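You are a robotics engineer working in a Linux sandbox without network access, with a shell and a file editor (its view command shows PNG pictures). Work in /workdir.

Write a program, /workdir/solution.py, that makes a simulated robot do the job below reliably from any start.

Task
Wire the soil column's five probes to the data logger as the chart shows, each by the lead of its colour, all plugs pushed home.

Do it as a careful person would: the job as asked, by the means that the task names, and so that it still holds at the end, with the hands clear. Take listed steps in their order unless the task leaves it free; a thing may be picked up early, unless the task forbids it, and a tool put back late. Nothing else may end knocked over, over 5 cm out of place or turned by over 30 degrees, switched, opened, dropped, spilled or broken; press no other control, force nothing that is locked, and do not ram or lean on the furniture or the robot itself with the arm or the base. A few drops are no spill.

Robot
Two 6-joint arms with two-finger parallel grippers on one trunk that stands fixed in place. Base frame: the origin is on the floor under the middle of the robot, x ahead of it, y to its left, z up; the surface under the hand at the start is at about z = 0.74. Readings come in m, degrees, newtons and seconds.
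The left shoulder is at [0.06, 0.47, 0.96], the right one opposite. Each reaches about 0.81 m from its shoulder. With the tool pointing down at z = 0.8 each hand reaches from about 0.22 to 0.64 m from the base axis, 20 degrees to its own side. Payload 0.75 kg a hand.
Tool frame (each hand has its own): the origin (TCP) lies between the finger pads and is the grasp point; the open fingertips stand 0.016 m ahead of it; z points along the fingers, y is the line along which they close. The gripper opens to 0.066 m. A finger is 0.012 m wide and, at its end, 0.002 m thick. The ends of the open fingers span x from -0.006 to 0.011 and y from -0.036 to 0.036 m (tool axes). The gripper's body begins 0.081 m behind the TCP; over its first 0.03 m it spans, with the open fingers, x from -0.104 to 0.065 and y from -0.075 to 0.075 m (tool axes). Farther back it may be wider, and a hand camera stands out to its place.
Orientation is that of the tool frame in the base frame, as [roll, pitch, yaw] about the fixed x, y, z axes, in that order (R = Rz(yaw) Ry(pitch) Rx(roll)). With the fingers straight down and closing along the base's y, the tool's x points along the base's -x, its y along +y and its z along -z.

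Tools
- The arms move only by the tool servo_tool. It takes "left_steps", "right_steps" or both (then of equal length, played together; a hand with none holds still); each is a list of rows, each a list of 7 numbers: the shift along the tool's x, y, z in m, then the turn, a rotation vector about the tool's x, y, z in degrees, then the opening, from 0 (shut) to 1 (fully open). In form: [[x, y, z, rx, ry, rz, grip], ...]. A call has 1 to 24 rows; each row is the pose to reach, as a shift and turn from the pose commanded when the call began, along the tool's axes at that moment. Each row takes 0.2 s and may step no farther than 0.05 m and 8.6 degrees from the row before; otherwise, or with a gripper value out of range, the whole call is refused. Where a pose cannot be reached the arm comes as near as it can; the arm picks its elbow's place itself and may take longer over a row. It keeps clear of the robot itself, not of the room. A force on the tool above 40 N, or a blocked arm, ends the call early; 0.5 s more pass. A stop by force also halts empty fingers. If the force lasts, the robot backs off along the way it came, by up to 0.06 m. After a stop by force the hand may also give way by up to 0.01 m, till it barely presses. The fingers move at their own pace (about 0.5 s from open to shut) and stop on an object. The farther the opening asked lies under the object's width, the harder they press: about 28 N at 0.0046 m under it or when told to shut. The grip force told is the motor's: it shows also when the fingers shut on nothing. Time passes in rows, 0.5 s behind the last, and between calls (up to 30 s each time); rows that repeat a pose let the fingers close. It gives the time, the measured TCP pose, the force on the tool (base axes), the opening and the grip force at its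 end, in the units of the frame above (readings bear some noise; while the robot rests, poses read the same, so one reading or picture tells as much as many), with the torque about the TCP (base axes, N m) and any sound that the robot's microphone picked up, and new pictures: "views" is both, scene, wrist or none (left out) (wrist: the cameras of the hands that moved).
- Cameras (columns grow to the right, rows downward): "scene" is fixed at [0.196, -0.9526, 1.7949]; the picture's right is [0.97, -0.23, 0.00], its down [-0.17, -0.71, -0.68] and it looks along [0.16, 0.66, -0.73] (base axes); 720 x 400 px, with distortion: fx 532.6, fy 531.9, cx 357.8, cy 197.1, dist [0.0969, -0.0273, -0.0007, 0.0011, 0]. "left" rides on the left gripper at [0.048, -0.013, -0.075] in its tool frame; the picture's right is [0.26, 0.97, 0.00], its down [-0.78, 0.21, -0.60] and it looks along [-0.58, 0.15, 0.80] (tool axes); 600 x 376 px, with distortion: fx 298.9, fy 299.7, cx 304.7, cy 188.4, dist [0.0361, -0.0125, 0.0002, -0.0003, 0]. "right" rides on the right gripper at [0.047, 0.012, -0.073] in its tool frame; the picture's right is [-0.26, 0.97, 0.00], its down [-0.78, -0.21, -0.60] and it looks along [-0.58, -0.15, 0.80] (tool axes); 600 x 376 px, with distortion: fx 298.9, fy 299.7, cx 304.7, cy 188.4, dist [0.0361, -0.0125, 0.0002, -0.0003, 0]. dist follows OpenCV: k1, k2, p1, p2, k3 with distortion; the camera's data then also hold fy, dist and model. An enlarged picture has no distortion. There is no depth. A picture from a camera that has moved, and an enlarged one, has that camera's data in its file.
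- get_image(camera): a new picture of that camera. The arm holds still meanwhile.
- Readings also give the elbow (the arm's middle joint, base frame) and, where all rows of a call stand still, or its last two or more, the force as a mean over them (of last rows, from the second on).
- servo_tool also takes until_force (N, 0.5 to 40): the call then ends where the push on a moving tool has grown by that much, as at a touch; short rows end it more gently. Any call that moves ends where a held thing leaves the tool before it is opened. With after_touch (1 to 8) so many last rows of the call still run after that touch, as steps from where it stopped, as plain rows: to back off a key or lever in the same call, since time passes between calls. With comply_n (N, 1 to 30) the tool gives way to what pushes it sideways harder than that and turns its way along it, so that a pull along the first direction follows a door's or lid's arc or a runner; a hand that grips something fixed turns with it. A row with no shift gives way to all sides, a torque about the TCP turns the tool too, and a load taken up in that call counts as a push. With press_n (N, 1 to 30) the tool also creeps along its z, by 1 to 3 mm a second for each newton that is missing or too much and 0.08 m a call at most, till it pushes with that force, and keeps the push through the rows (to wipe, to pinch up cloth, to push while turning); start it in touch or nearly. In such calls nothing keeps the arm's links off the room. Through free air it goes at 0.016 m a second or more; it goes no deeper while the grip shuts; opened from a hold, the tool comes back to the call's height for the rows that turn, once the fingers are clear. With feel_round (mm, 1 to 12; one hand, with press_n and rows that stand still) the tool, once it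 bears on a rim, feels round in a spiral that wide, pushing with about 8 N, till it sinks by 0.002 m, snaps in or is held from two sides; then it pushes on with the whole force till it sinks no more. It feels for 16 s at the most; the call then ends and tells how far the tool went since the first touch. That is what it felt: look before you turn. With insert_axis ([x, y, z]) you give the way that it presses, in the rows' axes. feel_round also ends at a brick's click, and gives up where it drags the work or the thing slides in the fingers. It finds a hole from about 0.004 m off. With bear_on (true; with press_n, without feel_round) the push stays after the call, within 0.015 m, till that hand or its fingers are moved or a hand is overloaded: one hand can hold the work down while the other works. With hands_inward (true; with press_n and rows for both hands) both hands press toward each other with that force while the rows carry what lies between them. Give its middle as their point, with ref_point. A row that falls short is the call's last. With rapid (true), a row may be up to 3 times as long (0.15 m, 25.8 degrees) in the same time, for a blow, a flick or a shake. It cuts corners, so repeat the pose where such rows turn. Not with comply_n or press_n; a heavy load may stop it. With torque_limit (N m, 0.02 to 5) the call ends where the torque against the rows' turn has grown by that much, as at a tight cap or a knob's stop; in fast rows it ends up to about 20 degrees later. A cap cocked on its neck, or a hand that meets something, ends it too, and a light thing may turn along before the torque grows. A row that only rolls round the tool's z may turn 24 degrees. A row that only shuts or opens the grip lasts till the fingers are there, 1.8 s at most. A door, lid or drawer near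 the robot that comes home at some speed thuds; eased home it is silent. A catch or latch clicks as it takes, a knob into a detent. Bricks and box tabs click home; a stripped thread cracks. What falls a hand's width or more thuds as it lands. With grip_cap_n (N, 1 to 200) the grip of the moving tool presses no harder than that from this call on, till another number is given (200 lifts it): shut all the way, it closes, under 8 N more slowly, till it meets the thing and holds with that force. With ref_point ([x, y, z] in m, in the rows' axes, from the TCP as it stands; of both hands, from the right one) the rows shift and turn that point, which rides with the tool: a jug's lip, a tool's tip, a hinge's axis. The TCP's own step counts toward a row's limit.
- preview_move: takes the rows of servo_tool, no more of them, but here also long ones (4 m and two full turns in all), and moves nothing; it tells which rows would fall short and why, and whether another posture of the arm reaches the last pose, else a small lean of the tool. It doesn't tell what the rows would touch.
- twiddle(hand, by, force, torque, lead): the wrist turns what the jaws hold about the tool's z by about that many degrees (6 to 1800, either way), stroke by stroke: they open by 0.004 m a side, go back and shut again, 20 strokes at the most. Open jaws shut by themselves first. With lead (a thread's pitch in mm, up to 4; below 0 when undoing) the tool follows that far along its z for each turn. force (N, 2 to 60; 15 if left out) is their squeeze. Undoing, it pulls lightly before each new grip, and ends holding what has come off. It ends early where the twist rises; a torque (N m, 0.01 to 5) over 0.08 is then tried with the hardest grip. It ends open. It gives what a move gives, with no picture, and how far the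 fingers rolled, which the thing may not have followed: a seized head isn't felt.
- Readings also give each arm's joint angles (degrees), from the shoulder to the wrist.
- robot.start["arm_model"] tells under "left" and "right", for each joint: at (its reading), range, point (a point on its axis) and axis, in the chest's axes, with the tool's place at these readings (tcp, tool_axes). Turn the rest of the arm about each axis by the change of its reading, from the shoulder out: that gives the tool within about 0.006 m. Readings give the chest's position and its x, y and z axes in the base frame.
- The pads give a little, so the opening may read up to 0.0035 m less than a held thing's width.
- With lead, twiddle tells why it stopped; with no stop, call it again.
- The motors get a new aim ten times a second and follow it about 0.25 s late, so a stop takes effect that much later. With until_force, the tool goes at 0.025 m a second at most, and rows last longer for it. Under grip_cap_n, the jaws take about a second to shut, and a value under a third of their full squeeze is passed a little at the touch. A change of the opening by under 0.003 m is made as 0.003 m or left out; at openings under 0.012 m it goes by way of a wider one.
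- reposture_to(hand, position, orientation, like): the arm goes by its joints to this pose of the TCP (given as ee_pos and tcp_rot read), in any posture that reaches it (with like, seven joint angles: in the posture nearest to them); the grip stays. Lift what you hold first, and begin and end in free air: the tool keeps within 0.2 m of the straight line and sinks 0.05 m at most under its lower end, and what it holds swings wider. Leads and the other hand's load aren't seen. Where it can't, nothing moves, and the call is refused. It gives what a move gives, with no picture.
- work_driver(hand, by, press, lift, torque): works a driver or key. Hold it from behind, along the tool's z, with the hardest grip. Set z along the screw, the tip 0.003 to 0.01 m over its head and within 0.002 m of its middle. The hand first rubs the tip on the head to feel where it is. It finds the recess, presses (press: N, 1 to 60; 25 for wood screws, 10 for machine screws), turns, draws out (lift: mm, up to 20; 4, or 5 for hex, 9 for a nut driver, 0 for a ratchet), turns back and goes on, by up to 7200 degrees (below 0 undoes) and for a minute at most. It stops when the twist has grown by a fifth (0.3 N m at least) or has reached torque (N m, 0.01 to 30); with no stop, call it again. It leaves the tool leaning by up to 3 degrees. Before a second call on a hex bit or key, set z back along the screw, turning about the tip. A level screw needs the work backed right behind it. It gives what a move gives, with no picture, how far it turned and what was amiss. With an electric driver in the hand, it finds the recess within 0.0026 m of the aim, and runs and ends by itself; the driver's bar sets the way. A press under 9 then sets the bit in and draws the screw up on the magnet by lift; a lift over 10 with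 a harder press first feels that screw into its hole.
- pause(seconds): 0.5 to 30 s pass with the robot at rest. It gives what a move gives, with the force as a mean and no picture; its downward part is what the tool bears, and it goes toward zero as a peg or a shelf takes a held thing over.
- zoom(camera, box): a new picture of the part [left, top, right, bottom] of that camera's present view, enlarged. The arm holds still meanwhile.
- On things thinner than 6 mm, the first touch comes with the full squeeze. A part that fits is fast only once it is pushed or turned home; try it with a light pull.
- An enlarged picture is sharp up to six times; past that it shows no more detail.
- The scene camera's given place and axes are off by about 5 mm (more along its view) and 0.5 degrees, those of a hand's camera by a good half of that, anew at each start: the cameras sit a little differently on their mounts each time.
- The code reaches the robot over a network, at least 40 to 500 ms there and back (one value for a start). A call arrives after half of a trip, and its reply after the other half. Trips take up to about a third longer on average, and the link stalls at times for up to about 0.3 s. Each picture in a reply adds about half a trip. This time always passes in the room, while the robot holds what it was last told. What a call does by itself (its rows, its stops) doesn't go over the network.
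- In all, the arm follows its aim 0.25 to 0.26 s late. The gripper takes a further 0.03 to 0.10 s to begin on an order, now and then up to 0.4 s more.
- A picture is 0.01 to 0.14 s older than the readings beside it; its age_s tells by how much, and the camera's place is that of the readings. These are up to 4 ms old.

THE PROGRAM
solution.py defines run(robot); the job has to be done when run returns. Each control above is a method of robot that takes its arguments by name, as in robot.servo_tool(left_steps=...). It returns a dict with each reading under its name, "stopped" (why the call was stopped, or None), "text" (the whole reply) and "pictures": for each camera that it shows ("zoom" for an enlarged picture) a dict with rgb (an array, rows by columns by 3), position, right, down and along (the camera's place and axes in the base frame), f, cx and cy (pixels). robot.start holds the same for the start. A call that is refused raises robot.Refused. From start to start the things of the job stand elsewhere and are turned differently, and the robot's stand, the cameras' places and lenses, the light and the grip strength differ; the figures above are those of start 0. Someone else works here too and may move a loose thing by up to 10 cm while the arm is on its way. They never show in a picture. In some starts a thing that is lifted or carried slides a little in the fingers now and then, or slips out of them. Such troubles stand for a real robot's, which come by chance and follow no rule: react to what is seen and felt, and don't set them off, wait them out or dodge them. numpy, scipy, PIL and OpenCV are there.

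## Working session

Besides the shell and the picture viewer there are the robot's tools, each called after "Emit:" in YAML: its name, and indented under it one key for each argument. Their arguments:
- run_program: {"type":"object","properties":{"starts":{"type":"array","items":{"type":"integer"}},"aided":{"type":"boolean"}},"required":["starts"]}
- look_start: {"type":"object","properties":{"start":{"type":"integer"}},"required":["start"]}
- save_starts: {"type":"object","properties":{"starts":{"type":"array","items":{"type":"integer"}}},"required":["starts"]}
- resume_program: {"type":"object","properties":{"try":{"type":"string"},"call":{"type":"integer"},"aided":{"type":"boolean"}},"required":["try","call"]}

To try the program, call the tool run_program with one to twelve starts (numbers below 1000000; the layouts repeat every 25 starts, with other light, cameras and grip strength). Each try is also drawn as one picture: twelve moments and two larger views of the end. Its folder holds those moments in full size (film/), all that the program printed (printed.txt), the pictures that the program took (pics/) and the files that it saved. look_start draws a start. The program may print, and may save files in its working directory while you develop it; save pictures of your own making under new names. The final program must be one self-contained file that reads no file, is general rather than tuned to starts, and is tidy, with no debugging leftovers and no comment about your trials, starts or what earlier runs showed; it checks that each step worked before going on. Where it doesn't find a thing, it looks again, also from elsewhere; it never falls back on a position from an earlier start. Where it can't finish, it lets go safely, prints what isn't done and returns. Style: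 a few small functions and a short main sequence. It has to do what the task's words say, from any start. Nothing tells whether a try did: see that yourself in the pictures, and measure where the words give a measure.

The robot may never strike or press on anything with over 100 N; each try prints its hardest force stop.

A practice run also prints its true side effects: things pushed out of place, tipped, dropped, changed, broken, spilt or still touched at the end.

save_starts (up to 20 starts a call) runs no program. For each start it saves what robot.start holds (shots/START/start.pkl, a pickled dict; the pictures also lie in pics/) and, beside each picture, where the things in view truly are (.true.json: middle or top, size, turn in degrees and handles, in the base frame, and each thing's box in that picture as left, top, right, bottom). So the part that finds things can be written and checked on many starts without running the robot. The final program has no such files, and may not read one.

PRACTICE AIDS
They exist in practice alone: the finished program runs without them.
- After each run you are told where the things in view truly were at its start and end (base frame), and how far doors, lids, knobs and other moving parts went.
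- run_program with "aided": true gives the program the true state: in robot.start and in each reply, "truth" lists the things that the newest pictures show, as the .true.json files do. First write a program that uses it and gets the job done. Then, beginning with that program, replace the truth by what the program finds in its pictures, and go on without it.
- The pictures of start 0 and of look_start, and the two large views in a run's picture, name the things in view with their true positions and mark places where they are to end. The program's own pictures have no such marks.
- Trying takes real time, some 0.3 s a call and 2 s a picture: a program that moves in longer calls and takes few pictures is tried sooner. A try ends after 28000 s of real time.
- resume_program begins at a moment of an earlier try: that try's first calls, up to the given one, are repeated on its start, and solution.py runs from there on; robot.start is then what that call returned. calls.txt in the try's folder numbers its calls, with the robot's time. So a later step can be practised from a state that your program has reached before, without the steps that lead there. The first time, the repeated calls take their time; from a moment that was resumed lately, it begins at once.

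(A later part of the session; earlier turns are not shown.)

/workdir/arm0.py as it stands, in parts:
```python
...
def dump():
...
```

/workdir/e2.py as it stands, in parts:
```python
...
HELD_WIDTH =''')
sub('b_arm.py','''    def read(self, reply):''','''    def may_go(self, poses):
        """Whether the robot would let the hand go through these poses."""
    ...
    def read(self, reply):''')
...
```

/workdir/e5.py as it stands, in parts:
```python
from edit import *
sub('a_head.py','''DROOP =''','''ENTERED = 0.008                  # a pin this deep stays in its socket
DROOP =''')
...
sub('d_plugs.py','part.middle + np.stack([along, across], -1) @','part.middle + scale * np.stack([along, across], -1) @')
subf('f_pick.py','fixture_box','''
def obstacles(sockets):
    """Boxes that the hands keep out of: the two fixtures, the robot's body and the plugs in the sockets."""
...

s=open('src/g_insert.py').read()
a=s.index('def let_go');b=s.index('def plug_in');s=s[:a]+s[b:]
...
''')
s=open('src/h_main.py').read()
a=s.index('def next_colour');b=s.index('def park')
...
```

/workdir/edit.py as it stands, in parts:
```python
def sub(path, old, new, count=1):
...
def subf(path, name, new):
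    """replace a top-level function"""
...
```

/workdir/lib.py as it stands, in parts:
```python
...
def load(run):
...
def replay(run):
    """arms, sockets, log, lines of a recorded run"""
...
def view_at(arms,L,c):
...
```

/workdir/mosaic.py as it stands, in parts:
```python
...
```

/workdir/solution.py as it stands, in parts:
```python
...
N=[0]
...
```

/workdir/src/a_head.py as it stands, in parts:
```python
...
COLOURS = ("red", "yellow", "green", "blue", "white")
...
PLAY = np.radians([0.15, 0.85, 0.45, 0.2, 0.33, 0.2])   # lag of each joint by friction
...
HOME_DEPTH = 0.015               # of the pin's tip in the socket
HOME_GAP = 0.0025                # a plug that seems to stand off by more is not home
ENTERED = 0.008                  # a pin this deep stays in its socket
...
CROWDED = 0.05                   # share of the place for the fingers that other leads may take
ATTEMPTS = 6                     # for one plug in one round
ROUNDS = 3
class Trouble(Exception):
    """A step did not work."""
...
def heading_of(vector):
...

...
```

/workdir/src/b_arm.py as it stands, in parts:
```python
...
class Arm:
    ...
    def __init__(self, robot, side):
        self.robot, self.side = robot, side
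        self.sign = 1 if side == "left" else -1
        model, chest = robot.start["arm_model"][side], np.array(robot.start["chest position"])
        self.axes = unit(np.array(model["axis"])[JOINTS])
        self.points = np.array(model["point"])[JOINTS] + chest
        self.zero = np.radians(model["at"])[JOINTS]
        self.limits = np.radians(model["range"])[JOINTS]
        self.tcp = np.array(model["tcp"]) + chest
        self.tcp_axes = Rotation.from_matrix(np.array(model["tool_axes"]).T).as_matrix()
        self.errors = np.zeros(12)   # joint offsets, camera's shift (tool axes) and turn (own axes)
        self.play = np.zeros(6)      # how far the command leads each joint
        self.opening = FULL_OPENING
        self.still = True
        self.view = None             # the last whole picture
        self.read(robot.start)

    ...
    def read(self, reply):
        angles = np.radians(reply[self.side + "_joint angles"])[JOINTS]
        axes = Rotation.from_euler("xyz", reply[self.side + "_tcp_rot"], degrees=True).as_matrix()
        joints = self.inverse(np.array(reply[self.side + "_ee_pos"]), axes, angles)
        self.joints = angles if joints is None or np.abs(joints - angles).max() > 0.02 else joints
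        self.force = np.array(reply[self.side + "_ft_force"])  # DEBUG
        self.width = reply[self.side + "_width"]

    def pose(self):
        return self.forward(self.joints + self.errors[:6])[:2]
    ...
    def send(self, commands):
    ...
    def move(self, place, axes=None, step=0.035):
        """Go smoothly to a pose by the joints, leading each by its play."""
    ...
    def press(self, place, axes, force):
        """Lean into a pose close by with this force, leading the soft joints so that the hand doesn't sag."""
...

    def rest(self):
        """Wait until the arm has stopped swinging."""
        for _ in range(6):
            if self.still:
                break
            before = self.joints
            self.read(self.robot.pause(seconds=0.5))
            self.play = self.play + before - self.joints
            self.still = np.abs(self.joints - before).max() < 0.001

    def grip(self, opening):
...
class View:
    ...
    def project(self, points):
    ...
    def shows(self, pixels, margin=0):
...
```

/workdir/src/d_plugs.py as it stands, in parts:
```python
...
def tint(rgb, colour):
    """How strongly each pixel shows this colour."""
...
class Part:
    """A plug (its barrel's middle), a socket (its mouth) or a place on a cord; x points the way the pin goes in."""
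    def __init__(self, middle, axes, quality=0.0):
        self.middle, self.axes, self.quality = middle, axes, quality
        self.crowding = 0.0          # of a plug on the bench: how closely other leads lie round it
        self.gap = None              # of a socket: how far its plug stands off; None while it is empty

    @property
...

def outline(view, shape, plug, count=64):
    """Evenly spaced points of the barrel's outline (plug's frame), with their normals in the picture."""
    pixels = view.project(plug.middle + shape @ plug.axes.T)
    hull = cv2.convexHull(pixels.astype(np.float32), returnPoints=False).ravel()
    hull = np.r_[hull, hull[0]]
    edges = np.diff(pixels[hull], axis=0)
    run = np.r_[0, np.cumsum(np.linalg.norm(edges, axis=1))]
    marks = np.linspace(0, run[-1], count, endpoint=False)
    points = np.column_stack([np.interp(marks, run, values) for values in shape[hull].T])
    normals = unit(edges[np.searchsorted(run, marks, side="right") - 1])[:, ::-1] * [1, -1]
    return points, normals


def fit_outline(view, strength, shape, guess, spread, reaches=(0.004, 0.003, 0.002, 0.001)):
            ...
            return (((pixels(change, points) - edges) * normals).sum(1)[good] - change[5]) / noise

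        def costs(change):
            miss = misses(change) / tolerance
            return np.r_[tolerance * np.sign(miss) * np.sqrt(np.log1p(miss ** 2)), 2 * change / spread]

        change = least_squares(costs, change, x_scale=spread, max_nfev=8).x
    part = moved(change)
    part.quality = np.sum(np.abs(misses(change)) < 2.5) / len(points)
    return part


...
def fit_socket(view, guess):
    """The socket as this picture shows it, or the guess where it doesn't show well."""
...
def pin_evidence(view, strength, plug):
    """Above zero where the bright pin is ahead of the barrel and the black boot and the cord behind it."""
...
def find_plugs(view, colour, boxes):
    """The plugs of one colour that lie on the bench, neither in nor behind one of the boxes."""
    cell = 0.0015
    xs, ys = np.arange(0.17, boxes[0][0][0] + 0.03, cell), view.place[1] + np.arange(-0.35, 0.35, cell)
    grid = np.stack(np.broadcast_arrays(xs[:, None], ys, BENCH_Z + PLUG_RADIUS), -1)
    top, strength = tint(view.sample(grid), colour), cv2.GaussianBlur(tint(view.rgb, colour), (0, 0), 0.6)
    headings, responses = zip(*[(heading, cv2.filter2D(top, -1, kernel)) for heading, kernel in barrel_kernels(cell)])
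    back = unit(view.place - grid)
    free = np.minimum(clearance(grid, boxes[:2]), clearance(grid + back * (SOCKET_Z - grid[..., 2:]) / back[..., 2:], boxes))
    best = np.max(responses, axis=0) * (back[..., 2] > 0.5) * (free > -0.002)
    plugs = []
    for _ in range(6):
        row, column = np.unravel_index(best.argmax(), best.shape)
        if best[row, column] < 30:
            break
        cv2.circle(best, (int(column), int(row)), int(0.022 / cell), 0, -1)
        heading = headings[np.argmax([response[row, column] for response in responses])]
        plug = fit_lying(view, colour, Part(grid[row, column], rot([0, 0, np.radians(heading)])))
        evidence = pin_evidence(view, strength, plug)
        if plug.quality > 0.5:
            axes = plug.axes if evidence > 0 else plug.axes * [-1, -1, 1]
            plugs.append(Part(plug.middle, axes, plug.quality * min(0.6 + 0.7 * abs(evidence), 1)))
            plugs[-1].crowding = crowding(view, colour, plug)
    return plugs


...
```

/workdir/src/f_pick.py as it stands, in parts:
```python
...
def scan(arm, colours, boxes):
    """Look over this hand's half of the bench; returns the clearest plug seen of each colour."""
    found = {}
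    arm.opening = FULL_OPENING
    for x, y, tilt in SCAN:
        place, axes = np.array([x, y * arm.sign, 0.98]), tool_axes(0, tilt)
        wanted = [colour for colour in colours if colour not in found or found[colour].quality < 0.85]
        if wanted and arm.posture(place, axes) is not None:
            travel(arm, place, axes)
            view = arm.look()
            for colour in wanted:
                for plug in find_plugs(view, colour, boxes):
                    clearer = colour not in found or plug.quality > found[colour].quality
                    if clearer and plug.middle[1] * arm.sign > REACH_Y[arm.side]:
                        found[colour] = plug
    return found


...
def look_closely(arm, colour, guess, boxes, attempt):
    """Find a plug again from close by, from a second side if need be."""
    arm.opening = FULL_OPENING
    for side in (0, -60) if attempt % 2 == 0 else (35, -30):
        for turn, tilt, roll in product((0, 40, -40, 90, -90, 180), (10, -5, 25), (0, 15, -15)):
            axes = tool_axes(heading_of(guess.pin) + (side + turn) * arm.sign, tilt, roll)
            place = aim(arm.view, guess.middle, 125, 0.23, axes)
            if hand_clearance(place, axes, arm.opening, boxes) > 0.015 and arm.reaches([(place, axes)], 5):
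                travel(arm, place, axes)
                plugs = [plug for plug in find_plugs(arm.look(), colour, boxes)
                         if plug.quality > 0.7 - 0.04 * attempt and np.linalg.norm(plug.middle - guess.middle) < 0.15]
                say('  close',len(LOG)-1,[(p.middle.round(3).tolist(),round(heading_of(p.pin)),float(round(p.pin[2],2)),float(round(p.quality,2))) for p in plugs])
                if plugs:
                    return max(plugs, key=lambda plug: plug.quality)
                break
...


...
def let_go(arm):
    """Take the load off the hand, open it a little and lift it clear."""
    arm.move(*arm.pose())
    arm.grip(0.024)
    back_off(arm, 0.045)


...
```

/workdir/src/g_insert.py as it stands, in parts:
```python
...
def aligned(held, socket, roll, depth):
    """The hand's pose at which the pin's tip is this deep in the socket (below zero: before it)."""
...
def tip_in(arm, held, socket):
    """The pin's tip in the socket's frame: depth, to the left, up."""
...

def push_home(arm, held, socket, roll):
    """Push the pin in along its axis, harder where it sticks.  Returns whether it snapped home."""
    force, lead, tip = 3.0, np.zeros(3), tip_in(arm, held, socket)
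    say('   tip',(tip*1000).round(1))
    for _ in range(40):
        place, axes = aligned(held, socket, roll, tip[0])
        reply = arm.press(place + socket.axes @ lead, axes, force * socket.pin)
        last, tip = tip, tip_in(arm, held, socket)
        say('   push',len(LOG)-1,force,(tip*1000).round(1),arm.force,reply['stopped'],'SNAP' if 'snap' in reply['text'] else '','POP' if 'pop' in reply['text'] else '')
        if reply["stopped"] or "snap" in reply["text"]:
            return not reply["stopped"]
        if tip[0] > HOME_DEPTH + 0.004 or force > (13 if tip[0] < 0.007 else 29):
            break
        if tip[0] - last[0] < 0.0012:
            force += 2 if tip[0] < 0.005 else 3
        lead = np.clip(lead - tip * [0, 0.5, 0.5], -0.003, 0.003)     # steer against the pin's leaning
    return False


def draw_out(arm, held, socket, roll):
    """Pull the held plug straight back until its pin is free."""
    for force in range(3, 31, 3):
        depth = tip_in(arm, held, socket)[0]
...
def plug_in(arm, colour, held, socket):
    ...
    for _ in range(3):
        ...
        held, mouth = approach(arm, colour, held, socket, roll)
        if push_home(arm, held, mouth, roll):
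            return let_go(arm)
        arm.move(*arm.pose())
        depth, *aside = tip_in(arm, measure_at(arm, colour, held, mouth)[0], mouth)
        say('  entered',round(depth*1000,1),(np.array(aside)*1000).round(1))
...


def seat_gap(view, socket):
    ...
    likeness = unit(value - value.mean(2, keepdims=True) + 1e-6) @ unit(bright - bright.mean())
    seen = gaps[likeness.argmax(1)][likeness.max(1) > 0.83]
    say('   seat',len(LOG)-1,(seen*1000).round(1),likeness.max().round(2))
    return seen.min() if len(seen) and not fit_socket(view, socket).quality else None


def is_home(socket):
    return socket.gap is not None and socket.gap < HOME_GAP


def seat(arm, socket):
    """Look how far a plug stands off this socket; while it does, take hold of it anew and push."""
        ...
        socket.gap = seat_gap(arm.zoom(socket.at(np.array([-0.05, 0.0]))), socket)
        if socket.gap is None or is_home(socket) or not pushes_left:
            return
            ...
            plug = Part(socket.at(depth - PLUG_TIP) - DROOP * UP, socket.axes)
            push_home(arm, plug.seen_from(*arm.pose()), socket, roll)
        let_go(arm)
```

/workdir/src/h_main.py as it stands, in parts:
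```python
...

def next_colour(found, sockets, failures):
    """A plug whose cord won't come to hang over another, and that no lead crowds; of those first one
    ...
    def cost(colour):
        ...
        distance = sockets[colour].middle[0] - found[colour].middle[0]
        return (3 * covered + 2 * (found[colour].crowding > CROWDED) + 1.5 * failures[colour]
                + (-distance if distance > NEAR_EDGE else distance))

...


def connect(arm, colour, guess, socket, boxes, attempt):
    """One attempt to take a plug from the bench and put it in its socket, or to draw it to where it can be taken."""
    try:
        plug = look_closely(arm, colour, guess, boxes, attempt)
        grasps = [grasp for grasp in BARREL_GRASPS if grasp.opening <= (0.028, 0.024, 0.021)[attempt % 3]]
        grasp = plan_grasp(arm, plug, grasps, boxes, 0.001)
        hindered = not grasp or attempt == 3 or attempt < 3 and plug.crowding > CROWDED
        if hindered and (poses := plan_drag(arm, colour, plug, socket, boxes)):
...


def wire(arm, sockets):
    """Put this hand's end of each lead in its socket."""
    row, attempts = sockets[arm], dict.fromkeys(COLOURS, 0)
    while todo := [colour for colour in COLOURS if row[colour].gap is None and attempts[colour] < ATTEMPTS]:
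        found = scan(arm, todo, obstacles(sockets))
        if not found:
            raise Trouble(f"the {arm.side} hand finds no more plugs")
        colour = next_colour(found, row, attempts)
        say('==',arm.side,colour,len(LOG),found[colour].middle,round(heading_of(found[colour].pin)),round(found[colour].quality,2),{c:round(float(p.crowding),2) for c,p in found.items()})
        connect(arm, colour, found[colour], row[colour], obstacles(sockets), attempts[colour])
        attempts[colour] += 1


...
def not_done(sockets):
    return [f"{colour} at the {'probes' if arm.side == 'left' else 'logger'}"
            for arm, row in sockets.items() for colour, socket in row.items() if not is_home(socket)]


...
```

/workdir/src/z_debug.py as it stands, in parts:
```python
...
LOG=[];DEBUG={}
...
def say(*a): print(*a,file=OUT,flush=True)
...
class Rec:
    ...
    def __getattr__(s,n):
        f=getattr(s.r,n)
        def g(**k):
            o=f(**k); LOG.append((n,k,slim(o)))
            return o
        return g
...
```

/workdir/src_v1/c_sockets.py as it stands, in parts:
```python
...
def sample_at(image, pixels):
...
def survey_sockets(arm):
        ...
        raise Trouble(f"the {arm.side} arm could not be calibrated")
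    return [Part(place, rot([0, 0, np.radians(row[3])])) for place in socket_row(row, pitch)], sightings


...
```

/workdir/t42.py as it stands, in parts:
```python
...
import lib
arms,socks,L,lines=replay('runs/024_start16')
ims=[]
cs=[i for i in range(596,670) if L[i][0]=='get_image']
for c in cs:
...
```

```bash
cd /workdir && for s in 14 16 17 18 22 23; do echo start$s; awk '/^==/{h=$2" "$3" "$4} /  drag/{d=$0} /cordgrip/{print h, $2, d}' runs/024_start$s/out.txt | sed -E 's/  +/ /g' | awk '$3<3200' | cut -c1-150 | head -9; done; grep -h entered runs/024_*/out.txt | awk '{print $2}' | sort -n | tr '\n' ' '
```

```text
start14
left green 324 0.002 drag (0, 10, 0, 0.021) plug [0.3895 0.5058 0.7448] cord [0.3819 0.4696 0.7451] spot [0.3789 0.4366 0.7448] 0.0
left blue 1083 0.0 drag (0, 10, 0, 0.021) plug [0.5396 0.1903 0.7509] cord [0.503 0.1954 0.7508] spot [0.4285 0.1422 0.7509] 0.0
left green 1438 0.0 drag (0, 10, 0, 0.021) plug [0.5428 0.2134 0.7498] cord [0.5058 0.2127 0.7499] spot [0.4284 0.2158 0.7498] 0.08
left yellow 1517 0.0 drag (180, 10, 0, 0.021) plug [0.444 0.2566 0.7442] cord [0.4805 0.2631 0.7443] spot [0.4283 0.3181 0.7442] 0.0
left blue 1667 0.0047 drag (0, 10, 0, 0.021) plug [0.5374 0.1652 0.7598] cord [0.5004 0.1648 0.7601] spot [0.4285 0.1645 0.7598] 0.0
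left green 1813 0.003 drag (0, 10, 0, 0.021) plug [0.5429 0.2337 0.7501] cord [0.5059 0.233 0.7501] spot [0.4284 0.231 0.7501] 0.09
left red 2285 0.0 drag (0, 10, 0, 0.021) plug [0.5372 0.3876 0.7634] cord [0.5004 0.3908 0.7606] spot [0.4282 0.3899 0.7634] 0.11
right red 2455 0.0018 drag (180, 10, 0, 0.021) plug [ 0.3215 -0.2646 0.7465] cord [ 0.3234 -0.2276 0.7468] spot [ 0.3759 -0.2206 0.7465] 0.0
right blue 2892 0.002 drag (0, 10, 0, 0.021) plug [ 0.4517 -0.328 0.7438] cord [ 0.4494 -0.2911 0.7435] spot [ 0.4278 -0.2781 0.7438] 0.0
start16
left blue 338 0.0024 drag (0, 10, 0, 0.021) plug [0.4176 0.4062 0.7447] cord [0.4177 0.3692 0.7451] spot [0.4241 0.3365 0.7447] 0.0
left green 735 0.0 drag (0, 10, 0, 0.021) plug [0.5957 0.2109 0.7496] cord [0.53 0.2101 0.7497] spot [0.4815 0.1605 0.7496] 0.04
left green 1255 0.0029 drag (0, 10, 0, 0.021) plug [0.5499 0.1359 0.7498] cord [0.5132 0.131 0.7498] spot [0.4815 0.2059 0.7498] 0.0
left green 1876 0.0 drag (0, 10, 0, 0.021) plug [0.555 0.1262 0.7493] cord [0.5086 0.1236 0.7492] spot [0.4815 0.1792 0.7493] 0.0
right red 2118 0.0 drag (0, 10, 0, 0.021) plug [ 0.59 -0.2159 0.7506] cord [ 0.5435 -0.2216 0.7505] spot [ 0.4794 -0.2168 0.7506] 0.0
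right green 2229 0.0021 drag (0, 10, 0, 0.021) plug [ 0.2869 -0.3385 0.7454] cord [ 0.2691 -0.306 0.7456] spot [ 0.3505 -0.2748 0.7454] 0.0
right red 2290 0.0 drag (0, 10, 0, 0.021) plug [ 0.5934 -0.1937 0.7509] cord [ 0.5365 -0.1949 0.7509] spot [ 0.4794 -0.1941 0.7509] 0.0
right red 2367 0.0 drag (0, 10, 0, 0.021) plug [ 0.5895 -0.215 0.7507] cord [ 0.543 -0.2214 0.7507] spot [ 0.4794 -0.218 0.7507] 0.0
right red 2560 0.0 drag (0, 10, 0, 0.021) plug [ 0.5928 -0.1949 0.751 ] cord [ 0.5358 -0.1933 0.7509] spot [ 0.4794 -0.1913 0.751 ] 0.0
start17
left green 243 0.003 drag (0, 10, 0, 0.021) plug [0.4154 0.444 0.7464] cord [0.3816 0.3125 0.7465] spot [0.3988 0.376 0.7464] 0.0
left red 1100 0.0 drag (0, 10, 0, 0.021) plug [0.5287 0.2961 0.7486] cord [0.4923 0.2923 0.7485] spot [0.4589 0.3004 0.7486] 0.0
left green 1241 0.0 drag (0, 10, 0, 0.021) plug [0.5896 0.2533 0.7509] cord [0.5526 0.2556 0.7508] spot [0.4777 0.2024 0.7509] 0.01
left green 1772 0.0 drag (0, 10, 0, 0.021) plug [0.5902 0.2532 0.7511] cord [0.5531 0.2539 0.7511] spot [0.4777 0.2003 0.7511] 0.03
right white 1998 0.003 drag (0, 10, 0, 0.021) plug [ 0.3029 -0.1878 0.7471] cord [ 0.317 -0.143 0.7472] spot [ 0.3498 -0.1215 0.7471] 0.05
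right green 2162 0.0019 drag (180, 10, 0, 0.021) plug [ 0.3179 -0.2502 0.7458] cord [ 0.333 -0.2164 0.7461] spot [ 0.3491 -0.187 0.7458] 0.0
right blue 2587 0.0037 drag (0, 10, 0, 0.021) plug [ 0.5952 -0.296 0.7502] cord [ 0.5582 -0.2965 0.7503] spot [ 0.4784 -0.2945 0.7502] 0.0
right yellow 3152 0.0 drag (0, 10, 0, 0.021) plug [ 0.5917 -0.0698 0.7498] cord [ 0.5265 -0.072 0.7497] spot [ 0.4812 -0.0702 0.7498] 0.0
start18
left blue 1158 0.002 drag (0, 10, 0, 0.021) plug [0.5565 0.1862 0.7454] cord [0.5038 0.2076 0.7457] spot [0.4833 0.1201 0.7454] 0.0
right blue 2397 0.0 drag (0, 10, 0, 0.021) plug [ 0.5875 -0.3189 0.7505] cord [ 0.5505 -0.321 0.7505] spot [ 0.477 -0.3165 0.7505] 0.0
right white 2477 0.0 drag (0, 10, 0, 0.021) plug [ 0.5929 -0.1809 0.7507] cord [ 0.5559 -0.1788 0.7507] spot [ 0.4778 -0.1806 0.7507] 0.0
right yellow 2559 0.0 drag (0, 10, 0, 0.021) plug [ 0.5586 -0.0748 0.7502] cord [ 0.5216 -0.0725 0.7502] spot [ 0.4786 -0.1257 0.7502] 0.0
start22
left green 483 0.0018 drag (0, 10, 0, 0.021) plug [0.3655 0.5246 0.7447] cord [0.3597 0.488 0.745 ] spot [0.3596 0.4549 0.7447] 0.0
left blue 1820 0.0 drag (0, 10, 0, 0.021) plug [0.5996 0.2068 0.7501] cord [0.5626 0.2077 0.7501] spot [0.4873 0.2123 0.7501] 0.0
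left yellow 2335 0.0019 drag (0, 10, 0, 0.021) plug [0.5659 0.3639 0.745 ] cord [0.5303 0.374 0.7452] spot [0.4841 0.3768 0.745 ] 0.0
right red 2738 0.0021 drag (0, 10, 0, 0.021) plug [ 0.5004 -0.1455 0.7454] cord [ 0.4904 -0.1098 0.7451] spot [ 0.4413 -0.108 0.7454] 0.0
right white 3185 0.0022 drag (0, 10, 0, 0.021) plug [ 0.3223 -0.3569 0.7473] cord [ 0.3227 -0.3199 0.7474] spot [ 0.35 -0.2874 0.7473] 0.0
start23
left blue 320 0.0019 drag (0, 10, 0, 0.021) plug [0.4294 0.4699 0.7452] cord [0.4112 0.4376 0.7455] spot [0.4008 0.406 0.7452] 0.0
left red 648 0.0034 drag (0, 10, 0, 0.021) plug [0.3306 0.3065 0.7458] cord [0.328 0.2696 0.7462] spot [0.3263 0.2366 0.7458] 0.07
left white 1419 0.0 drag (0, 10, 0, 0.021) plug [0.5488 0.0657 0.7507] cord [0.5118 0.0663 0.7507] spot [0.4331 0.1177 0.7507] 0.05
left red 1637 0.0 drag (180, 10, 0, 0.021) plug [0.448 0.3177 0.7452] cord [0.4842 0.3189 0.7449] spot [0.4374 0.3774 0.7452] 0.0
left yellow 1708 0.0 drag (0, 10, 0, 0.021) plug [0.5027 0.2556 0.7503] cord [0.5222 0.1873 0.7502] spot [0.4363 0.2554 0.7503] 0.0
left green 1852 0.0031 drag (0, 10, 0, 0.021) plug [0.5507 0.2265 0.7505] cord [0.5137 0.2277 0.7505] spot [0.4352 0.2282 0.7505] 0.01
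left blue 2010 0.0 drag (0, 10, 0, 0.021) plug [0.5469 0.1821 0.7502] cord [0.5101 0.1863 0.7502] spot [0.4342 0.1337 0.7502] 0.0
left white 2436 0.0127 drag (0, 10, 0, 0.021) plug [0.5529 0.0908 0.7513] cord [0.5159 0.0917 0.7513] spot [0.4331 0.1392 0.7513] 0.08
-3.7 -3.7 1.2 2.4 3.9 3.9 4.2 4.2 4.8 5.0 5.4 5.8 6.0 6.3 6.4 6.4 7.1 7.8 7.8 7.8 8.5 8.5 8.7 8.8 9.0 9.0 9.3 9.4 9.5 9.5 9.8 9.8 10.0 10.0 10.1 10.2 10.2 10.2 10.3 10.3 10.3 10.4 10.5 10.6 10.6 10.6 10.6 10.7 10.8 10.8 10.9 10.9 11.0 11.0 11.1 11.1 11.1 11.1 11.1 11.3 11.3 11.3 11.3 11.4 11.4 11.4 11.5 11.5 11.5 11.5 11.5 11.5 11.6 11.6 11.6 11.6 11.6 11.6 11.6 11.6 11.6 11.7 11.7 11.8 11.8 11.8 11.9 11.9 11.9 12.0 12.0 12.0 12.0 12.1 12.1 12.1 12.1 12.1 12.1 12.2 12.2 12.3 12.4 12.5 12.6 12.6 12.6 12.7 12.8 12.8 12.9 12.9 12.9 13.2 13.2 13.3 13.3 13.7 13.9 13.9 14.4 14.4 14.4 14.6 14.9 15.1 15.2 15.3 15.8 
```

```bash
cd /workdir && python - <<'E'
import pickle,re
R=pickle.load(open('seat_rows.pkl','rb'))
seen=set()
for r in R:
    if r[0][:3]=='024' and r[3] is not None and -1<r[3]<3:
        lines=open('runs/'+r[0]+'/out.txt').read().split('\n')
        i=[k for k,l in enumerate(lines) if l.startswith('   seat %d '%r[1])][0]
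        back=[l for l in lines[max(0,i-14):i] if re.match(r'\s+(first|push)',l)]
        if back: print(r[0][4:],r[1],r[2],'true',round(r[3],1),'est',round(r[5],1),'|',re.sub(r' +',' ',back[-1])[:75])
E
```

```text
start16 593 yellow true 0.5 est 0.3 |  push 586 9.0 [14.5 0.3 -0.2] [-18.3 4.6 0.3] None SNAP 
start16 958 blue true 0.5 est 0.3 |  first 945 12.0 [11.6 -0.6 -0.7] [-23.3 7.6 2.5] None 
start16 1978 yellow true 1.5 est 1.0 |  first 1960 12.0 [11.2 0.5 0.2] [-22. -5.4 4.5] None 
start16 2520 green true 0.5 est 0.5 |  first 2505 12.0 [10.9 0.2 0.4] [-21.4 -2.8 3.8] None 
start16 7736 white true -0.5 est 0.0 |  first 7722 13.0 [10.9 0.4 0.6] [-20.6 -3.9 5.1] None 
start17 345 blue true 1.5 est 1.5 |  first 330 12.0 [12.9 -0.8 -1.1] [-22.6 5.1 3.3] None 
start17 2831 green true -0.5 est -0.5 |  push 2824 15.0 [15.7 -0.6 -1.5] [-20.2 -3.5 0.5] None SNAP 
start17 3388 white true -0.5 est -0.5 |  first 3376 12.0 [11.9 0.1 -0.5] [-20.8 -5.8 3.4] None 
start17 3640 blue true 2.5 est 2.0 |  first 3627 11.0 [11.4 -0.1 -0.4] [-21.4 -4.7 4.8] None 
start17 3750 red true 0.5 est 1.0 |  first 3734 12.0 [12.5 0.5 -0.2] [-16.2 -5.2 4. ] None 
start18 184 green true 0.5 est 0.0 |  first 170 12.0 [12.6 0. -0.2] [-25.7 6.6 4.2] None 
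start18 593 white true 2.5 est 2.3 |  first 581 12.0 [11. -0.4 0.5] [-21.2 5.8 6.3] None 
start18 3868 blue true 2.5 est 2.0 |  first 3853 12.0 [11.5 -0.2 -0.2] [-22.9 -4.4 3.2] None 
start18 5773 yellow true 0.5 est -0.2 |  first 5758 12.0 [11.2 0.4 0.4] [-28.4 -11.1 5.7] None 
start18 7623 white true 1.5 est 1.0 |  first 7608 11.0 [10.9 -0.3 0.1] [-22.7 -7.9 4.3] None 
start18 7633 white true 2.5 est 2.0 |  first 7608 11.0 [10.9 -0.3 0.1] [-22.7 -7.9 4.3] None 
start22 377 white true 0.5 est 1.3 |  first 367 12.0 [14.2 0. -0. ] [-11.8 1.5 1.6] None SNAP
start22 3625 blue true 0.5 est 0.3 |  first 3608 12.0 [11. 0. 0.] [-18.1 -4.5 6.4] None 
start22 11466 green true 0.5 est 0.8 |  first 11447 12.0 [11.2 0.3 0.3] [-25.1 -9.3 4.3] None 
start23 3053 blue true 2.5 est 1.5 |  first 3043 12.0 [11.7 -0.1 -0.1] [-23.2 -5.7 4.1] None 
```

```bash
cd /workdir && cat > t44.py <<'E'
from lib import *
R=pickle.load(open('seat_rows.pkl','rb'))
for run in ('024_start16','024_start17','024_start18'):
    arms,socks,L,lines=replay('runs/'+run)
    for r in R:
        if r[0]==run and r[3] is not None and r[3]<4.6:
            i=[k for k,l in enumerate(lines) if l.startswith('   seat %d '%r[1])][0]
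            back=[l for l in lines[max(0,i-14):i] if re.match(r'\s+first',l)]
            if not back: continue
            c0=int(back[-1].split()[1]);side=L[r[1]][1]['camera'];arm=arms[side];out=[]
            for c in range(c0-1,min(c0+11,r[1])):
                n,k,o=L[c]
                if side+'_ee_pos' in o:
                    arm.read(o);x=arm.pose()[0][0]*1000
                    if c==c0-1:x0=x
                    out.append('%s%.1f/%d%s%s'%(n[0],x-x0,-o[side+'_ft_force'][0],'S' if 'snap' in o['text'] else '','o' if o[side+'_width']>0.02 else ''))
            print(run[9:],r[1],'true',round(r[3],1),' '.join(out))
E
python t44.py | cut -c1-190
```

```text
16 214 true 3.5 s0.0/13 s0.7/11 s0.7/13 p0.8/13 s0.8/13 s0.7/2o s-5.3/-10o s-14.4/-9o p-14.7/-9o p-14.9/-8o p-14.8/-7o
16 578 true 3.5 s0.0/19 s0.7/23 s0.8/23 p1.0/22 p1.1/21 s1.2/22 s1.3/4o s2.7/-9o s-13.2/-10o p-13.7/-10o p-13.9/-9o
16 958 true 0.5 s0.0/20 s0.5/23 s0.6/18 p2.5/11 p2.9/11S p3.1/11 p3.2/10 s3.4/10 s3.3/-2o s2.2/-9o s-12.2/-10o
16 1978 true 1.5 s0.0/23 s0.4/22 s0.7/21 p1.1/17 p1.6/13 p1.9/12 p2.1/12 p2.2/12 p2.9/11 s3.1/13S s8.6/7o
16 2075 true 4.5 s0.0/19 s0.3/19 s0.5/18 p0.8/19 p1.0/18 p1.2/19 p1.3/18 s1.5/18 s8.6/7o s3.7/-9o s-13.8/-9o
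16 2520 true 0.5 s0.0/17 s0.6/21 s0.7/18 p0.9/17 p2.0/14 p2.4/15 p2.5/14 p2.8/14 p3.0/12S s3.2/12 s7.8/5o
16 7736 true -0.5 s0.0/22 s1.2/20 s3.4/11S p3.6/11 p3.8/12 p4.2/11 p4.4/11 p4.5/10 s4.8/10 s8.7/8o s1.5/-9o
16 7821 true 4.5 s0.0/23 s0.6/24 s0.8/24 p1.0/24 p1.1/24 s1.2/24 s6.9/9o s-0.6/-9o s-15.9/-7o p-16.6/-7o p-16.9/-8o
17 184 true 4.5 s0.0/17 s0.5/19 s0.8/20 p0.9/18 s1.1/17 s6.5/6o s-3.9/-8o s-13.2/-9o p-13.5/-7o p-13.6/-7o
17 345 true 1.5 s0.0/21 s0.5/22 s0.8/23 p1.0/22 p1.6/16 p1.9/16 p2.4/15 p2.6/14 p2.9/14 s3.1/14 s11.5/9o
17 444 true 4.5 s0.0/20 s0.3/22 s0.4/21 p0.5/22 p0.7/21 p0.8/20 s0.9/20 s12.5/1o s5.5/-9o s-14.6/-8o p-14.8/-7o
17 569 true 3.5 s0.0/20 s0.4/23 s0.6/23 p0.7/23 s0.8/23 s7.6/6o s-1.1/-7o s-16.8/-8o p-16.9/-8o p-17.2/-6o p-17.2/-6o
17 755 true 4.5 s0.0/21 s0.2/22 s0.3/22 p0.5/22 p0.6/21 s0.8/21 s9.6/0o s2.6/-9o s-15.0/-9o p-15.2/-9o
17 2095 true 4.5 s0.0/20 s0.4/17 s0.7/16 p0.9/17 p1.0/17 p1.1/16 s1.2/17 s9.4/7o s-3.3/-9o s-11.8/0o p-11.5/1o
17 2372 true 3.5 s0.0/20 s0.5/22 s1.1/21 p1.3/21 p1.4/21 s1.6/20 s8.7/5o s-0.1/-9o s-14.0/-8o p-14.6/-8o p-14.9/-7o
17 2984 true 3.5 s0.0/17 s0.6/21 s0.8/21 p1.0/21 p1.1/20 s1.3/21 s10.8/7o s9.3/-10o s-14.9/-9o p-15.2/-9o p-15.3/-8o
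17 3388 true -0.5 s0.0/20 s1.3/20 s4.2/11S p4.5/11 p4.7/10 p4.7/10 s4.9/10 s9.8/11o s5.2/-9o s-15.1/-9o p-15.8/-9o
17 3640 true 2.5 s0.0/20 s0.4/21 s0.7/22 p1.0/21 p1.2/20 p1.3/21 s2.2/14 s7.4/6o s-1.5/-9o s-16.7/-8o p-17.0/-7o
17 3750 true 0.5 s0.0/16 s1.5/16 s3.3/10 p3.7/11 p3.8/16 p3.9/15S s4.1/16 s10.2/7o s6.4/-9o s-11.4/0o p-11.1/0o
17 3757 true 4.5 s0.0/0o s0.0/0o s0.0/0o p0.0/0o p0.0/0o p0.0/0So s0.0/0o s0.0/0o s0.0/0o s0.0/0o p0.0/0o
17 4239 true 4.5 s0.0/19 s0.5/21 s0.7/21 p1.0/18 p1.0/17 p1.2/16 p1.3/17 p1.4/17 s1.4/16 s9.4/6o s2.5/-9o
17 7218 true 4.5 s0.0/16 s0.7/21 s0.8/20 p0.9/21 p1.1/20 p1.2/19 s1.4/19 s6.9/5o s-1.1/-8o s-15.8/-10o p-16.1/-7o
18 184 true 0.5 s0.0/18 s1.0/25 s1.9/17 p2.4/17 p2.5/16 p2.8/15 p3.0/14 p3.3/14S p3.5/14 s3.7/14 s11.4/-1o
18 253 true 3.5 s0.0/20 s0.9/16 s1.1/14 p1.2/15 s1.2/15 s7.9/6o s-1.1/-7o s-13.2/-8o p-13.3/-9o
18 483 true 4.5 s0.0/19 s0.3/19 s0.4/19 p0.5/20 p0.6/19 s0.7/18 s8.8/7o s3.5/-9o s-12.4/-9o p-12.6/-9o
18 593 true 2.5 s0.0/19 s1.0/21 s1.2/20 p1.2/19 p1.3/18 p1.3/19 s1.4/18 s10.4/4o s6.8/-8o s-12.6/-8o p-13.7/-8o
18 1777 true 4.5 s0.0/24 s0.3/16 s1.5/17 p1.5/20 p1.5/20 s1.5/18 s4.9/8o s9.3/-12o s-12.3/-10o p-12.6/-6o p-12.7/-7o
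18 1900 true 4.5 s0.0/21 s0.4/20 s0.7/22 p0.9/21 p1.0/20 s1.1/20 s8.9/9o s0.5/-8o s-13.4/-10o p-13.6/-8o p-13.8/-8o
18 3217 true 3.5 s0.0/20 s1.0/24 s1.1/21 p1.2/15 p1.3/16 s1.4/16 s8.4/7o s3.8/-9o s-13.9/-9o p-14.1/-7o p-14.3/-7o
18 3868 true 2.5 s0.0/20 s0.5/22 s0.7/22 p0.9/21 p1.0/21 s1.2/16 s7.6/4o s-2.5/-8o s-16.0/1o p-15.5/1o p-15.5/0o
18 3940 true 3.5 s0.0/17 s0.6/18 s0.8/19 p1.0/18 p1.3/19 p1.4/17 s1.5/18 s8.8/4o s-0.7/-10o s-12.3/-8o p-12.8/-8o
18 5773 true 0.5 s0.0/19 s0.5/28 s0.5/26 p1.1/19 p1.6/19 p2.2/19 p2.5/19 p2.9/16S p3.1/15 s3.4/16 s12.2/5o
18 6879 true 3.5 s0.0/19 s1.1/14 s1.3/15 p1.4/15 p1.5/14 s1.5/15 s9.4/4o s2.4/-8o s-15.1/-8o p-15.8/-8o p-16.0/-7o
18 7397 true 4.5 s0.0/16 s0.8/19 s1.0/20 p1.1/18 s1.2/19 s8.7/3o s0.4/-10o s-13.1/-9o p-13.9/-8o p-14.1/-8o p-14.3/-6o
18 7623 true 1.5 s0.0/19 s0.4/22 s0.6/21 p0.8/22 p1.0/21 p1.7/17 p2.1/16 p2.4/16 p2.7/15 s2.9/14 s9.2/8o
18 7633 true 2.5 s0.0/0o s0.0/0o s0.0/0o p0.0/0o p0.0/0o p0.0/0o p0.0/-1o p0.0/0o p0.0/0o s0.0/0o s0.0/0o
18 8338 true 3.5 s0.0/19 s0.6/19 s1.0/13 p1.0/13 s1.1/15 s7.8/6o s0.1/-8o s-14.4/-8o p-14.6/-7o p-14.7/-8o
18 8517 true 3.5 s0.0/19 s0.6/15 s0.7/15 p0.9/16 p1.0/16 s1.1/16 s8.5/7o s-1.5/-8o s-14.9/-8o p-15.0/-7o
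18 9988 true 4.5 s0.0/16 s0.5/20 s1.1/14 p1.5/13 p1.3/13 p1.4/12 s1.5/13 s5.9/7o s-0.7/-10o s-13.3/-9o p-13.5/-9o
18 10239 true 4.5 s0.0/19 s0.4/17 s0.6/17 p0.7/18 p0.9/19 p1.2/17 p1.2/15 s1.3/15 s9.1/4o s3.3/-9o s-13.2/-8o
```

```bash
cd /workdir && sed -i 's/^    part.quality = np.sum(np.abs(misses(change)) < 2.5) \/ len(points)$/&\n    part.inset = change[5] \/ scale  # DEBUG/; s/^            plugs\[-1\].crowding = crowding(view, colour, plug)$/&\n            plugs[-1].inset, plugs[-1].raw = plug.inset, plug.quality  # DEBUG/' src/d_plugs.py && cat > t45.py <<'E'
from lib import *
import sys,lib
lib.say=lambda *a:None
rows=[];rng=np.random.default_rng(0)
def feats(v,col,p):
    s=cv2.GaussianBlur(tint(v.rgb,col),(0,0),0.6)
    def at(xs,ys):
        px=v.project(p.at(np.array(xs))[:,None]+np.outer(ys,p.axes[:,1]))
        return np.where(v.shows(px),sample_at(s,px),0)
    inner=at([-0.008,0,0.008],[0]).mean()
    ends=max(at([e*0.0205,e*0.022],np.linspace(-0.005,0.005,7)).max(1).min() for e in (1,-1))/inner
    full=at([-0.01,-0.005,0,0.005,0.01],[-0.0045,0.0045]).mean()/inner
    return ends,full,inner
for run in sys.argv[1:]:
    arms,socks,L,lines=replay('runs/'+run)
    B=obstacles({arms[s]:socks[s] for s in arms})
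    cs=[i for i in range(150,min(len(L),3500)) if L[i][0]=='get_image']
    for c in rng.choice(cs,min(len(cs),22),replace=False):
        v=view_at(arms,L,c)
        if v.place[2]<0.88: continue
        for col in COLOURS:
            T=[np.array(t['centre']) for t in L[c][2].get('truth',[]) if t.get('name','')==col+' plug' and 'centre' in t]
            for p in find_plugs(v,col,B):
                d=min([np.linalg.norm((t-p.middle)[:2]) for t in T if t[2]<0.77]+[1])
                seated=any(t[2]>0.78 and np.linalg.norm(v.project(t)-v.project(p.middle))<15 for t in T)
                rows.append((run,int(c),col,'T' if d<0.025 else 'S' if seated else 'F',v.place[2]>1.0,p.quality,p.raw,p.inset*1000,p.middle[2],*feats(v,col,p)))
pickle.dump(rows,open('fp_rows.pkl','wb'))
E
time python t45.py 024_start14 024_start16 024_start17 024_start18 024_start22 024_start23 023_start4 023_start15 023_start20 023_start7 && cat > t46.py <<'E'
import pickle,numpy as np
np.set_printoptions(precision=2,suppress=True,linewidth=200)
R=pickle.load(open('fp_rows.pkl','rb'))
for far in (True,False):
  for k in 'TSF':
    A=np.array([r[5:] for r in R if r[3]==k and r[4]==far and r[5]>0.55])
    if len(A):
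        print('far' if far else 'near',k,len(A))
        for i,n in enumerate(('q','raw','inset','z','ends','full','inner')):
            if n!='z':print('    ',n,np.percentile(A[:,i],[0,5,25,50,75,95,100]))
E
python t46.py
```

```text
far T 139
     q [0.55 0.61 0.88 0.94 1.   1.   1.  ]
     raw [0.56 0.61 0.88 0.95 1.   1.   1.  ]
     inset [-0.25 -0.11  0.08  0.19  0.3   0.45  3.03]
     ends [0.   0.   0.   0.01 0.33 0.98 1.7 ]
     full [0.37 0.87 0.92 0.96 1.   1.07 1.18]
     inner [ 53.84  73.64  90.8  114.6  136.92 243.88 254.49]
far S 36
     q [0.55 0.57 0.64 0.71 0.92 0.95 0.97]
     raw [0.58 0.59 0.68 0.84 0.94 0.97 0.98]
     inset [-1.76 -1.34 -1.18 -1.03 -0.76 -0.47 -0.34]
     ends [0.3  0.34 0.48 0.69 1.   1.27 2.01]
     full [0.9  0.94 0.95 0.97 1.   1.2  1.41]
     inner [ 61.48  72.87  98.16 115.45 138.46 241.7  253.55]
far F 140
     q [0.55 0.56 0.61 0.67 0.78 0.92 0.95]
     raw [0.56 0.58 0.67 0.78 0.86 0.92 0.97]
     inset [-2.08  1.01  2.27  2.62  2.89  3.1   3.3 ]
     ends [0.73 0.86 0.98 1.03 1.09 1.24 2.55]
     full [0.14 0.15 0.2  0.24 0.29 0.82 1.6 ]
     inner [ 37.38  81.44  97.24 107.59 115.58 133.63 168.05]
near T 85
     q [0.59 0.64 0.83 0.86 0.89 0.91 1.  ]
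     raw [0.61 0.68 0.83 0.86 0.89 0.91 1.  ]
     inset [-0.26 -0.19 -0.04  0.04  0.15  0.37  0.51]
     ends [0.   0.01 0.08 0.2  0.83 1.14 1.99]
     full [0.76 0.84 0.88 0.91 0.94 1.15 1.64]
     inner [ 59.02  71.15  95.22 116.04 150.26 247.82 254.49]
near S 4
     q [0.56 0.58 0.68 0.73 0.75 0.77 0.78]
     raw [0.73 0.73 0.73 0.76 0.8  0.83 0.84]
     inset [-1.69 -1.69 -1.68 -1.64 -1.6  -1.57 -1.57]
     ends [0.9  0.9  0.91 0.99 1.07 1.1  1.1 ]
     full [0.96 0.97 0.98 0.99 1.01 1.06 1.07]
     inner [ 70.2   72.62  82.33  86.81  94.25 111.06 115.26]
near F 5
     q [0.59 0.6  0.6  0.73 0.91 0.98 1.  ]
     raw [0.59 0.62 0.72 0.73 0.91 0.98 1.  ]
     inset [-1.53 -1.45 -1.12 -1.11  0.5   0.71  0.77]
     ends [ 0.    0.03  0.12  0.98  1.09  9.38 11.45]
     full [ 0.99  0.99  1.01  1.03  1.07  8.64 10.53]
     inner [  7.31  21.75  79.51 110.98 115.13 123.17 125.17]
real	6m13.385s
user	6m7.081s
sys	0m1.806s
```

```bash
cd /workdir && cat > e6.py <<'E'
from edit import *
sub('d_plugs.py','''    part.inset = change[5] / scale  # DEBUG
''','''    part.inset = change[5] / scale
''')
sub('d_plugs.py','''            plugs[-1].inset, plugs[-1].raw = plug.inset, plug.quality  # DEBUG
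''','')
sub('d_plugs.py','''        evidence = pin_evidence(view, strength, plug)
        if plug.quality > 0.5:
''','''        evidence = pin_evidence(view, strength, plug)
        if plug.quality > 0.5 and -0.0005 < plug.inset < 0.0009:      # a cord is thinner, a raised plug looks thicker
''')
sub('d_plugs.py','''        self.crowding = 0.0          # of a plug on the bench: how closely other leads lie round it
        self.gap = None              # of a socket: how far its plug stands off; None while it is empty
''','''        self.inset = 0.0             # how far inside its fitted outline the picture's edges lie
        self.crowding = 0.0          # how closely other leads lie round it
''')
sub('d_plugs.py','''def outline(view''','''class Socket(Part):
    """A socket, with how far the work on it has got."""

    def __init__(self, middle, axes):
        super().__init__(middle, axes)
        self.gap = None              # how far its plug stands off; None while it is empty
        self.snapped = False         # whether the last push was heard to snap
        self.attempts = 0

    @property
    def done(self):
        return self.gap is not None and self.gap < (HOME_GAP if self.snapped else HOME_GAP / 3)


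def outline(view''')
sub('c_sockets.py','return [Part(place, rot','return [Socket(place, rot')
sub('a_head.py','HOME_GAP = 0.0025 ','HOME_GAP = 0.002  ')
sub('a_head.py','''ATTEMPTS = 6                     # for one plug in one round''','''ATTEMPTS = 8                     # for one plug''')
sub('b_arm.py','''    def rest(self):''','''    def relax(self):
        """Stop leaning on whatever the hand touches."""
        self.send([self.joints + np.clip(self.play, -PLAY, PLAY)])

    def rest(self):''')
sub('b_arm.py','''        self.width = reply[self.side + "_width"]
''','''        self.width = reply[self.side + "_width"]
        self.snapped = self.snapped or "snap" in reply["text"]
''')
sub('b_arm.py','''        self.still = True
''','''        self.still = True
        self.snapped = False         # whether a snap has been heard since this was last reset
''')
sub('f_pick.py','''    arm.move(*arm.pose())
    arm.grip(0.024)''','''    arm.relax()
    arm.grip(0.024)''')
sub('f_pick.py','found[colour].quality < 0.85','found[colour].quality < 0.78')
sub('f_pick.py','0.7 - 0.04 * attempt','0.7 - 0.03 * attempt')
subf('g_insert.py','push_home','''
def push_home(arm, held, socket, roll):
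    """Push the pin in along its axis, harder where it sticks.  Returns whether it snapped home."""
    force, lead, tip = 3.0, np.zeros(3), tip_in(arm, held, socket)
    say('   tip',(tip*1000).round(1))
    arm.snapped = False
    for _ in range(45):
        place, axes = aligned(held, socket, roll, tip[0])
        reply = arm.press(place + socket.axes @ lead, axes, force * socket.pin)
        last, tip = tip, tip_in(arm, held, socket)
        say('   push',len(LOG)-1,force,(tip*1000).round(1),arm.force,reply['stopped'],'SNAP' if 'snap' in reply['text'] else '','POP' if 'pop' in reply['text'] else '')
        if reply["stopped"]:
            return False
        if arm.snapped or tip[0] > HOME_DEPTH + 0.004 or force > (13 if tip[0] < 0.007 else 28):
            break
        if tip[0] - last[0] < (0.0012 if force < 12 else 0.0006):
            force += 2 if tip[0] < 0.005 or force > 12 else 3
        lead = np.clip(lead - tip * [0, 0.5, 0.5], -0.003, 0.003)     # steer against the pin's leaning
    arm.rest()           # under the lasting push the pin goes the rest of the way
    arm.relax()
    return arm.snapped
''')
sub('g_insert.py','''        if push_home(arm, held, mouth, roll):
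            return let_go(arm)
        arm.move(*arm.pose())
''','''        socket.snapped = push_home(arm, held, mouth, roll)
        if socket.snapped:
            return let_go(arm)
''')
s=open('src/g_insert.py').read()
a=s.index('def is_home');b=s.index('def seat(');s=s[:a]+s[b:]
s=s.replace('or is_home(socket) or','or socket.done or').replace('            push_home(arm, plug.seen','            socket.snapped = push_home(arm, plug.seen')
s=s.replace('''[likeness.max(1) > 0.83]''','''[likeness.max(1) > 0.92]''').replace("if len(seen) and not fit_socket(view, socket).quality else None","if len(seen) else None")
open('src/g_insert.py','w').write(s)
sub('h_main.py','if not is_home(socket)]','if not socket.done]')
sub('h_main.py','def next_colour(found, sockets, failures):','def next_colour(found, sockets):')
sub('h_main.py','1.5 * failures[colour]','1.5 * sockets[colour].attempts')
sub('h_main.py','def connect(arm, colour, guess, socket, boxes, attempt):','def connect(arm, colour, guess, socket, boxes):')
sub('h_main.py','''    try:
        plug = look_closely''','''    attempt = socket.attempts
    socket.attempts += 1
    try:
        plug = look_closely''')
sub('h_main.py','attempt == 3 or attempt < 3 and','attempt % 4 == 3 or attempt < 3 and')
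subf('h_main.py','wire','''
def wire(arm, sockets):
    """Put this hand's end of each lead in its socket."""
    row = sockets[arm]
    while todo := [colour for colour, socket in row.items() if socket.gap is None and socket.attempts < ATTEMPTS]:
        found = scan(arm, todo, obstacles(sockets))
        if not found:
            raise Trouble(f"the {arm.side} hand finds no more plugs")
        colour = next_colour(found, row)
        say('==',arm.side,colour,len(LOG),found[colour].middle,round(heading_of(found[colour].pin)),round(found[colour].quality,2),{c:round(float(p.crowding),2) for c,p in found.items()})
        connect(arm, colour, found[colour], row[colour], obstacles(sockets))
''')
sub('z_debug.py','''        def g(**k):
''','''        def g(**k):
            if len(LOG)>2300: raise RuntimeError('too many calls')
''')
E
python e6.py && cat > exp_a.py <<'E'

# experiment: force re-grip pushes for every second plug
_push=push_home;N=[0]
def push_home(arm, held, socket, roll):
    force, lead, tip = 3.0, np.zeros(3), tip_in(arm, held, socket)
    if tip[0]>0.003: return _push(arm,held,socket,roll)
    N[0]+=1
    if N[0]%2: return _push(arm,held,socket,roll)
    arm.snapped=False
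    for _ in range(40):
        place, axes = aligned(held, socket, roll, tip[0])
        reply = arm.press(place + socket.axes @ lead, axes, force * socket.pin)
        last, tip = tip, tip_in(arm, held, socket)
        say('   first',len(LOG)-1,force,(tip*1000).round(1),arm.force,reply['stopped'],'SNAP' if 'snap' in reply['text'] else '')
        if reply["stopped"]: return False
        if arm.snapped or force>10: break
        if tip[0] - last[0] < 0.0012:
            force += 2 if tip[0] < 0.005 else 3
        lead = np.clip(lead - tip * [0, 0.5, 0.5], -0.003, 0.003)
    arm.relax()
    return arm.snapped
E
cat src/*.py exp_a.py > solution.py && python - <<'E'
from lib import *
L=load('runs/023_start6')
print('snap' in L[0][2]['text'], [ (n,'text' in o) for n,k,o in L[1:4]])
print([l for n,k,o in L for l in o['text'].split('\n') if 'snap' in l][:2])
E
rm -rf runs/024_*/pics runs/01*_*/pics
```

```text
False [('servo_tool', True), ('servo_tool', True), ('pause', True)]
['heard: snap', 'heard: snap']
```

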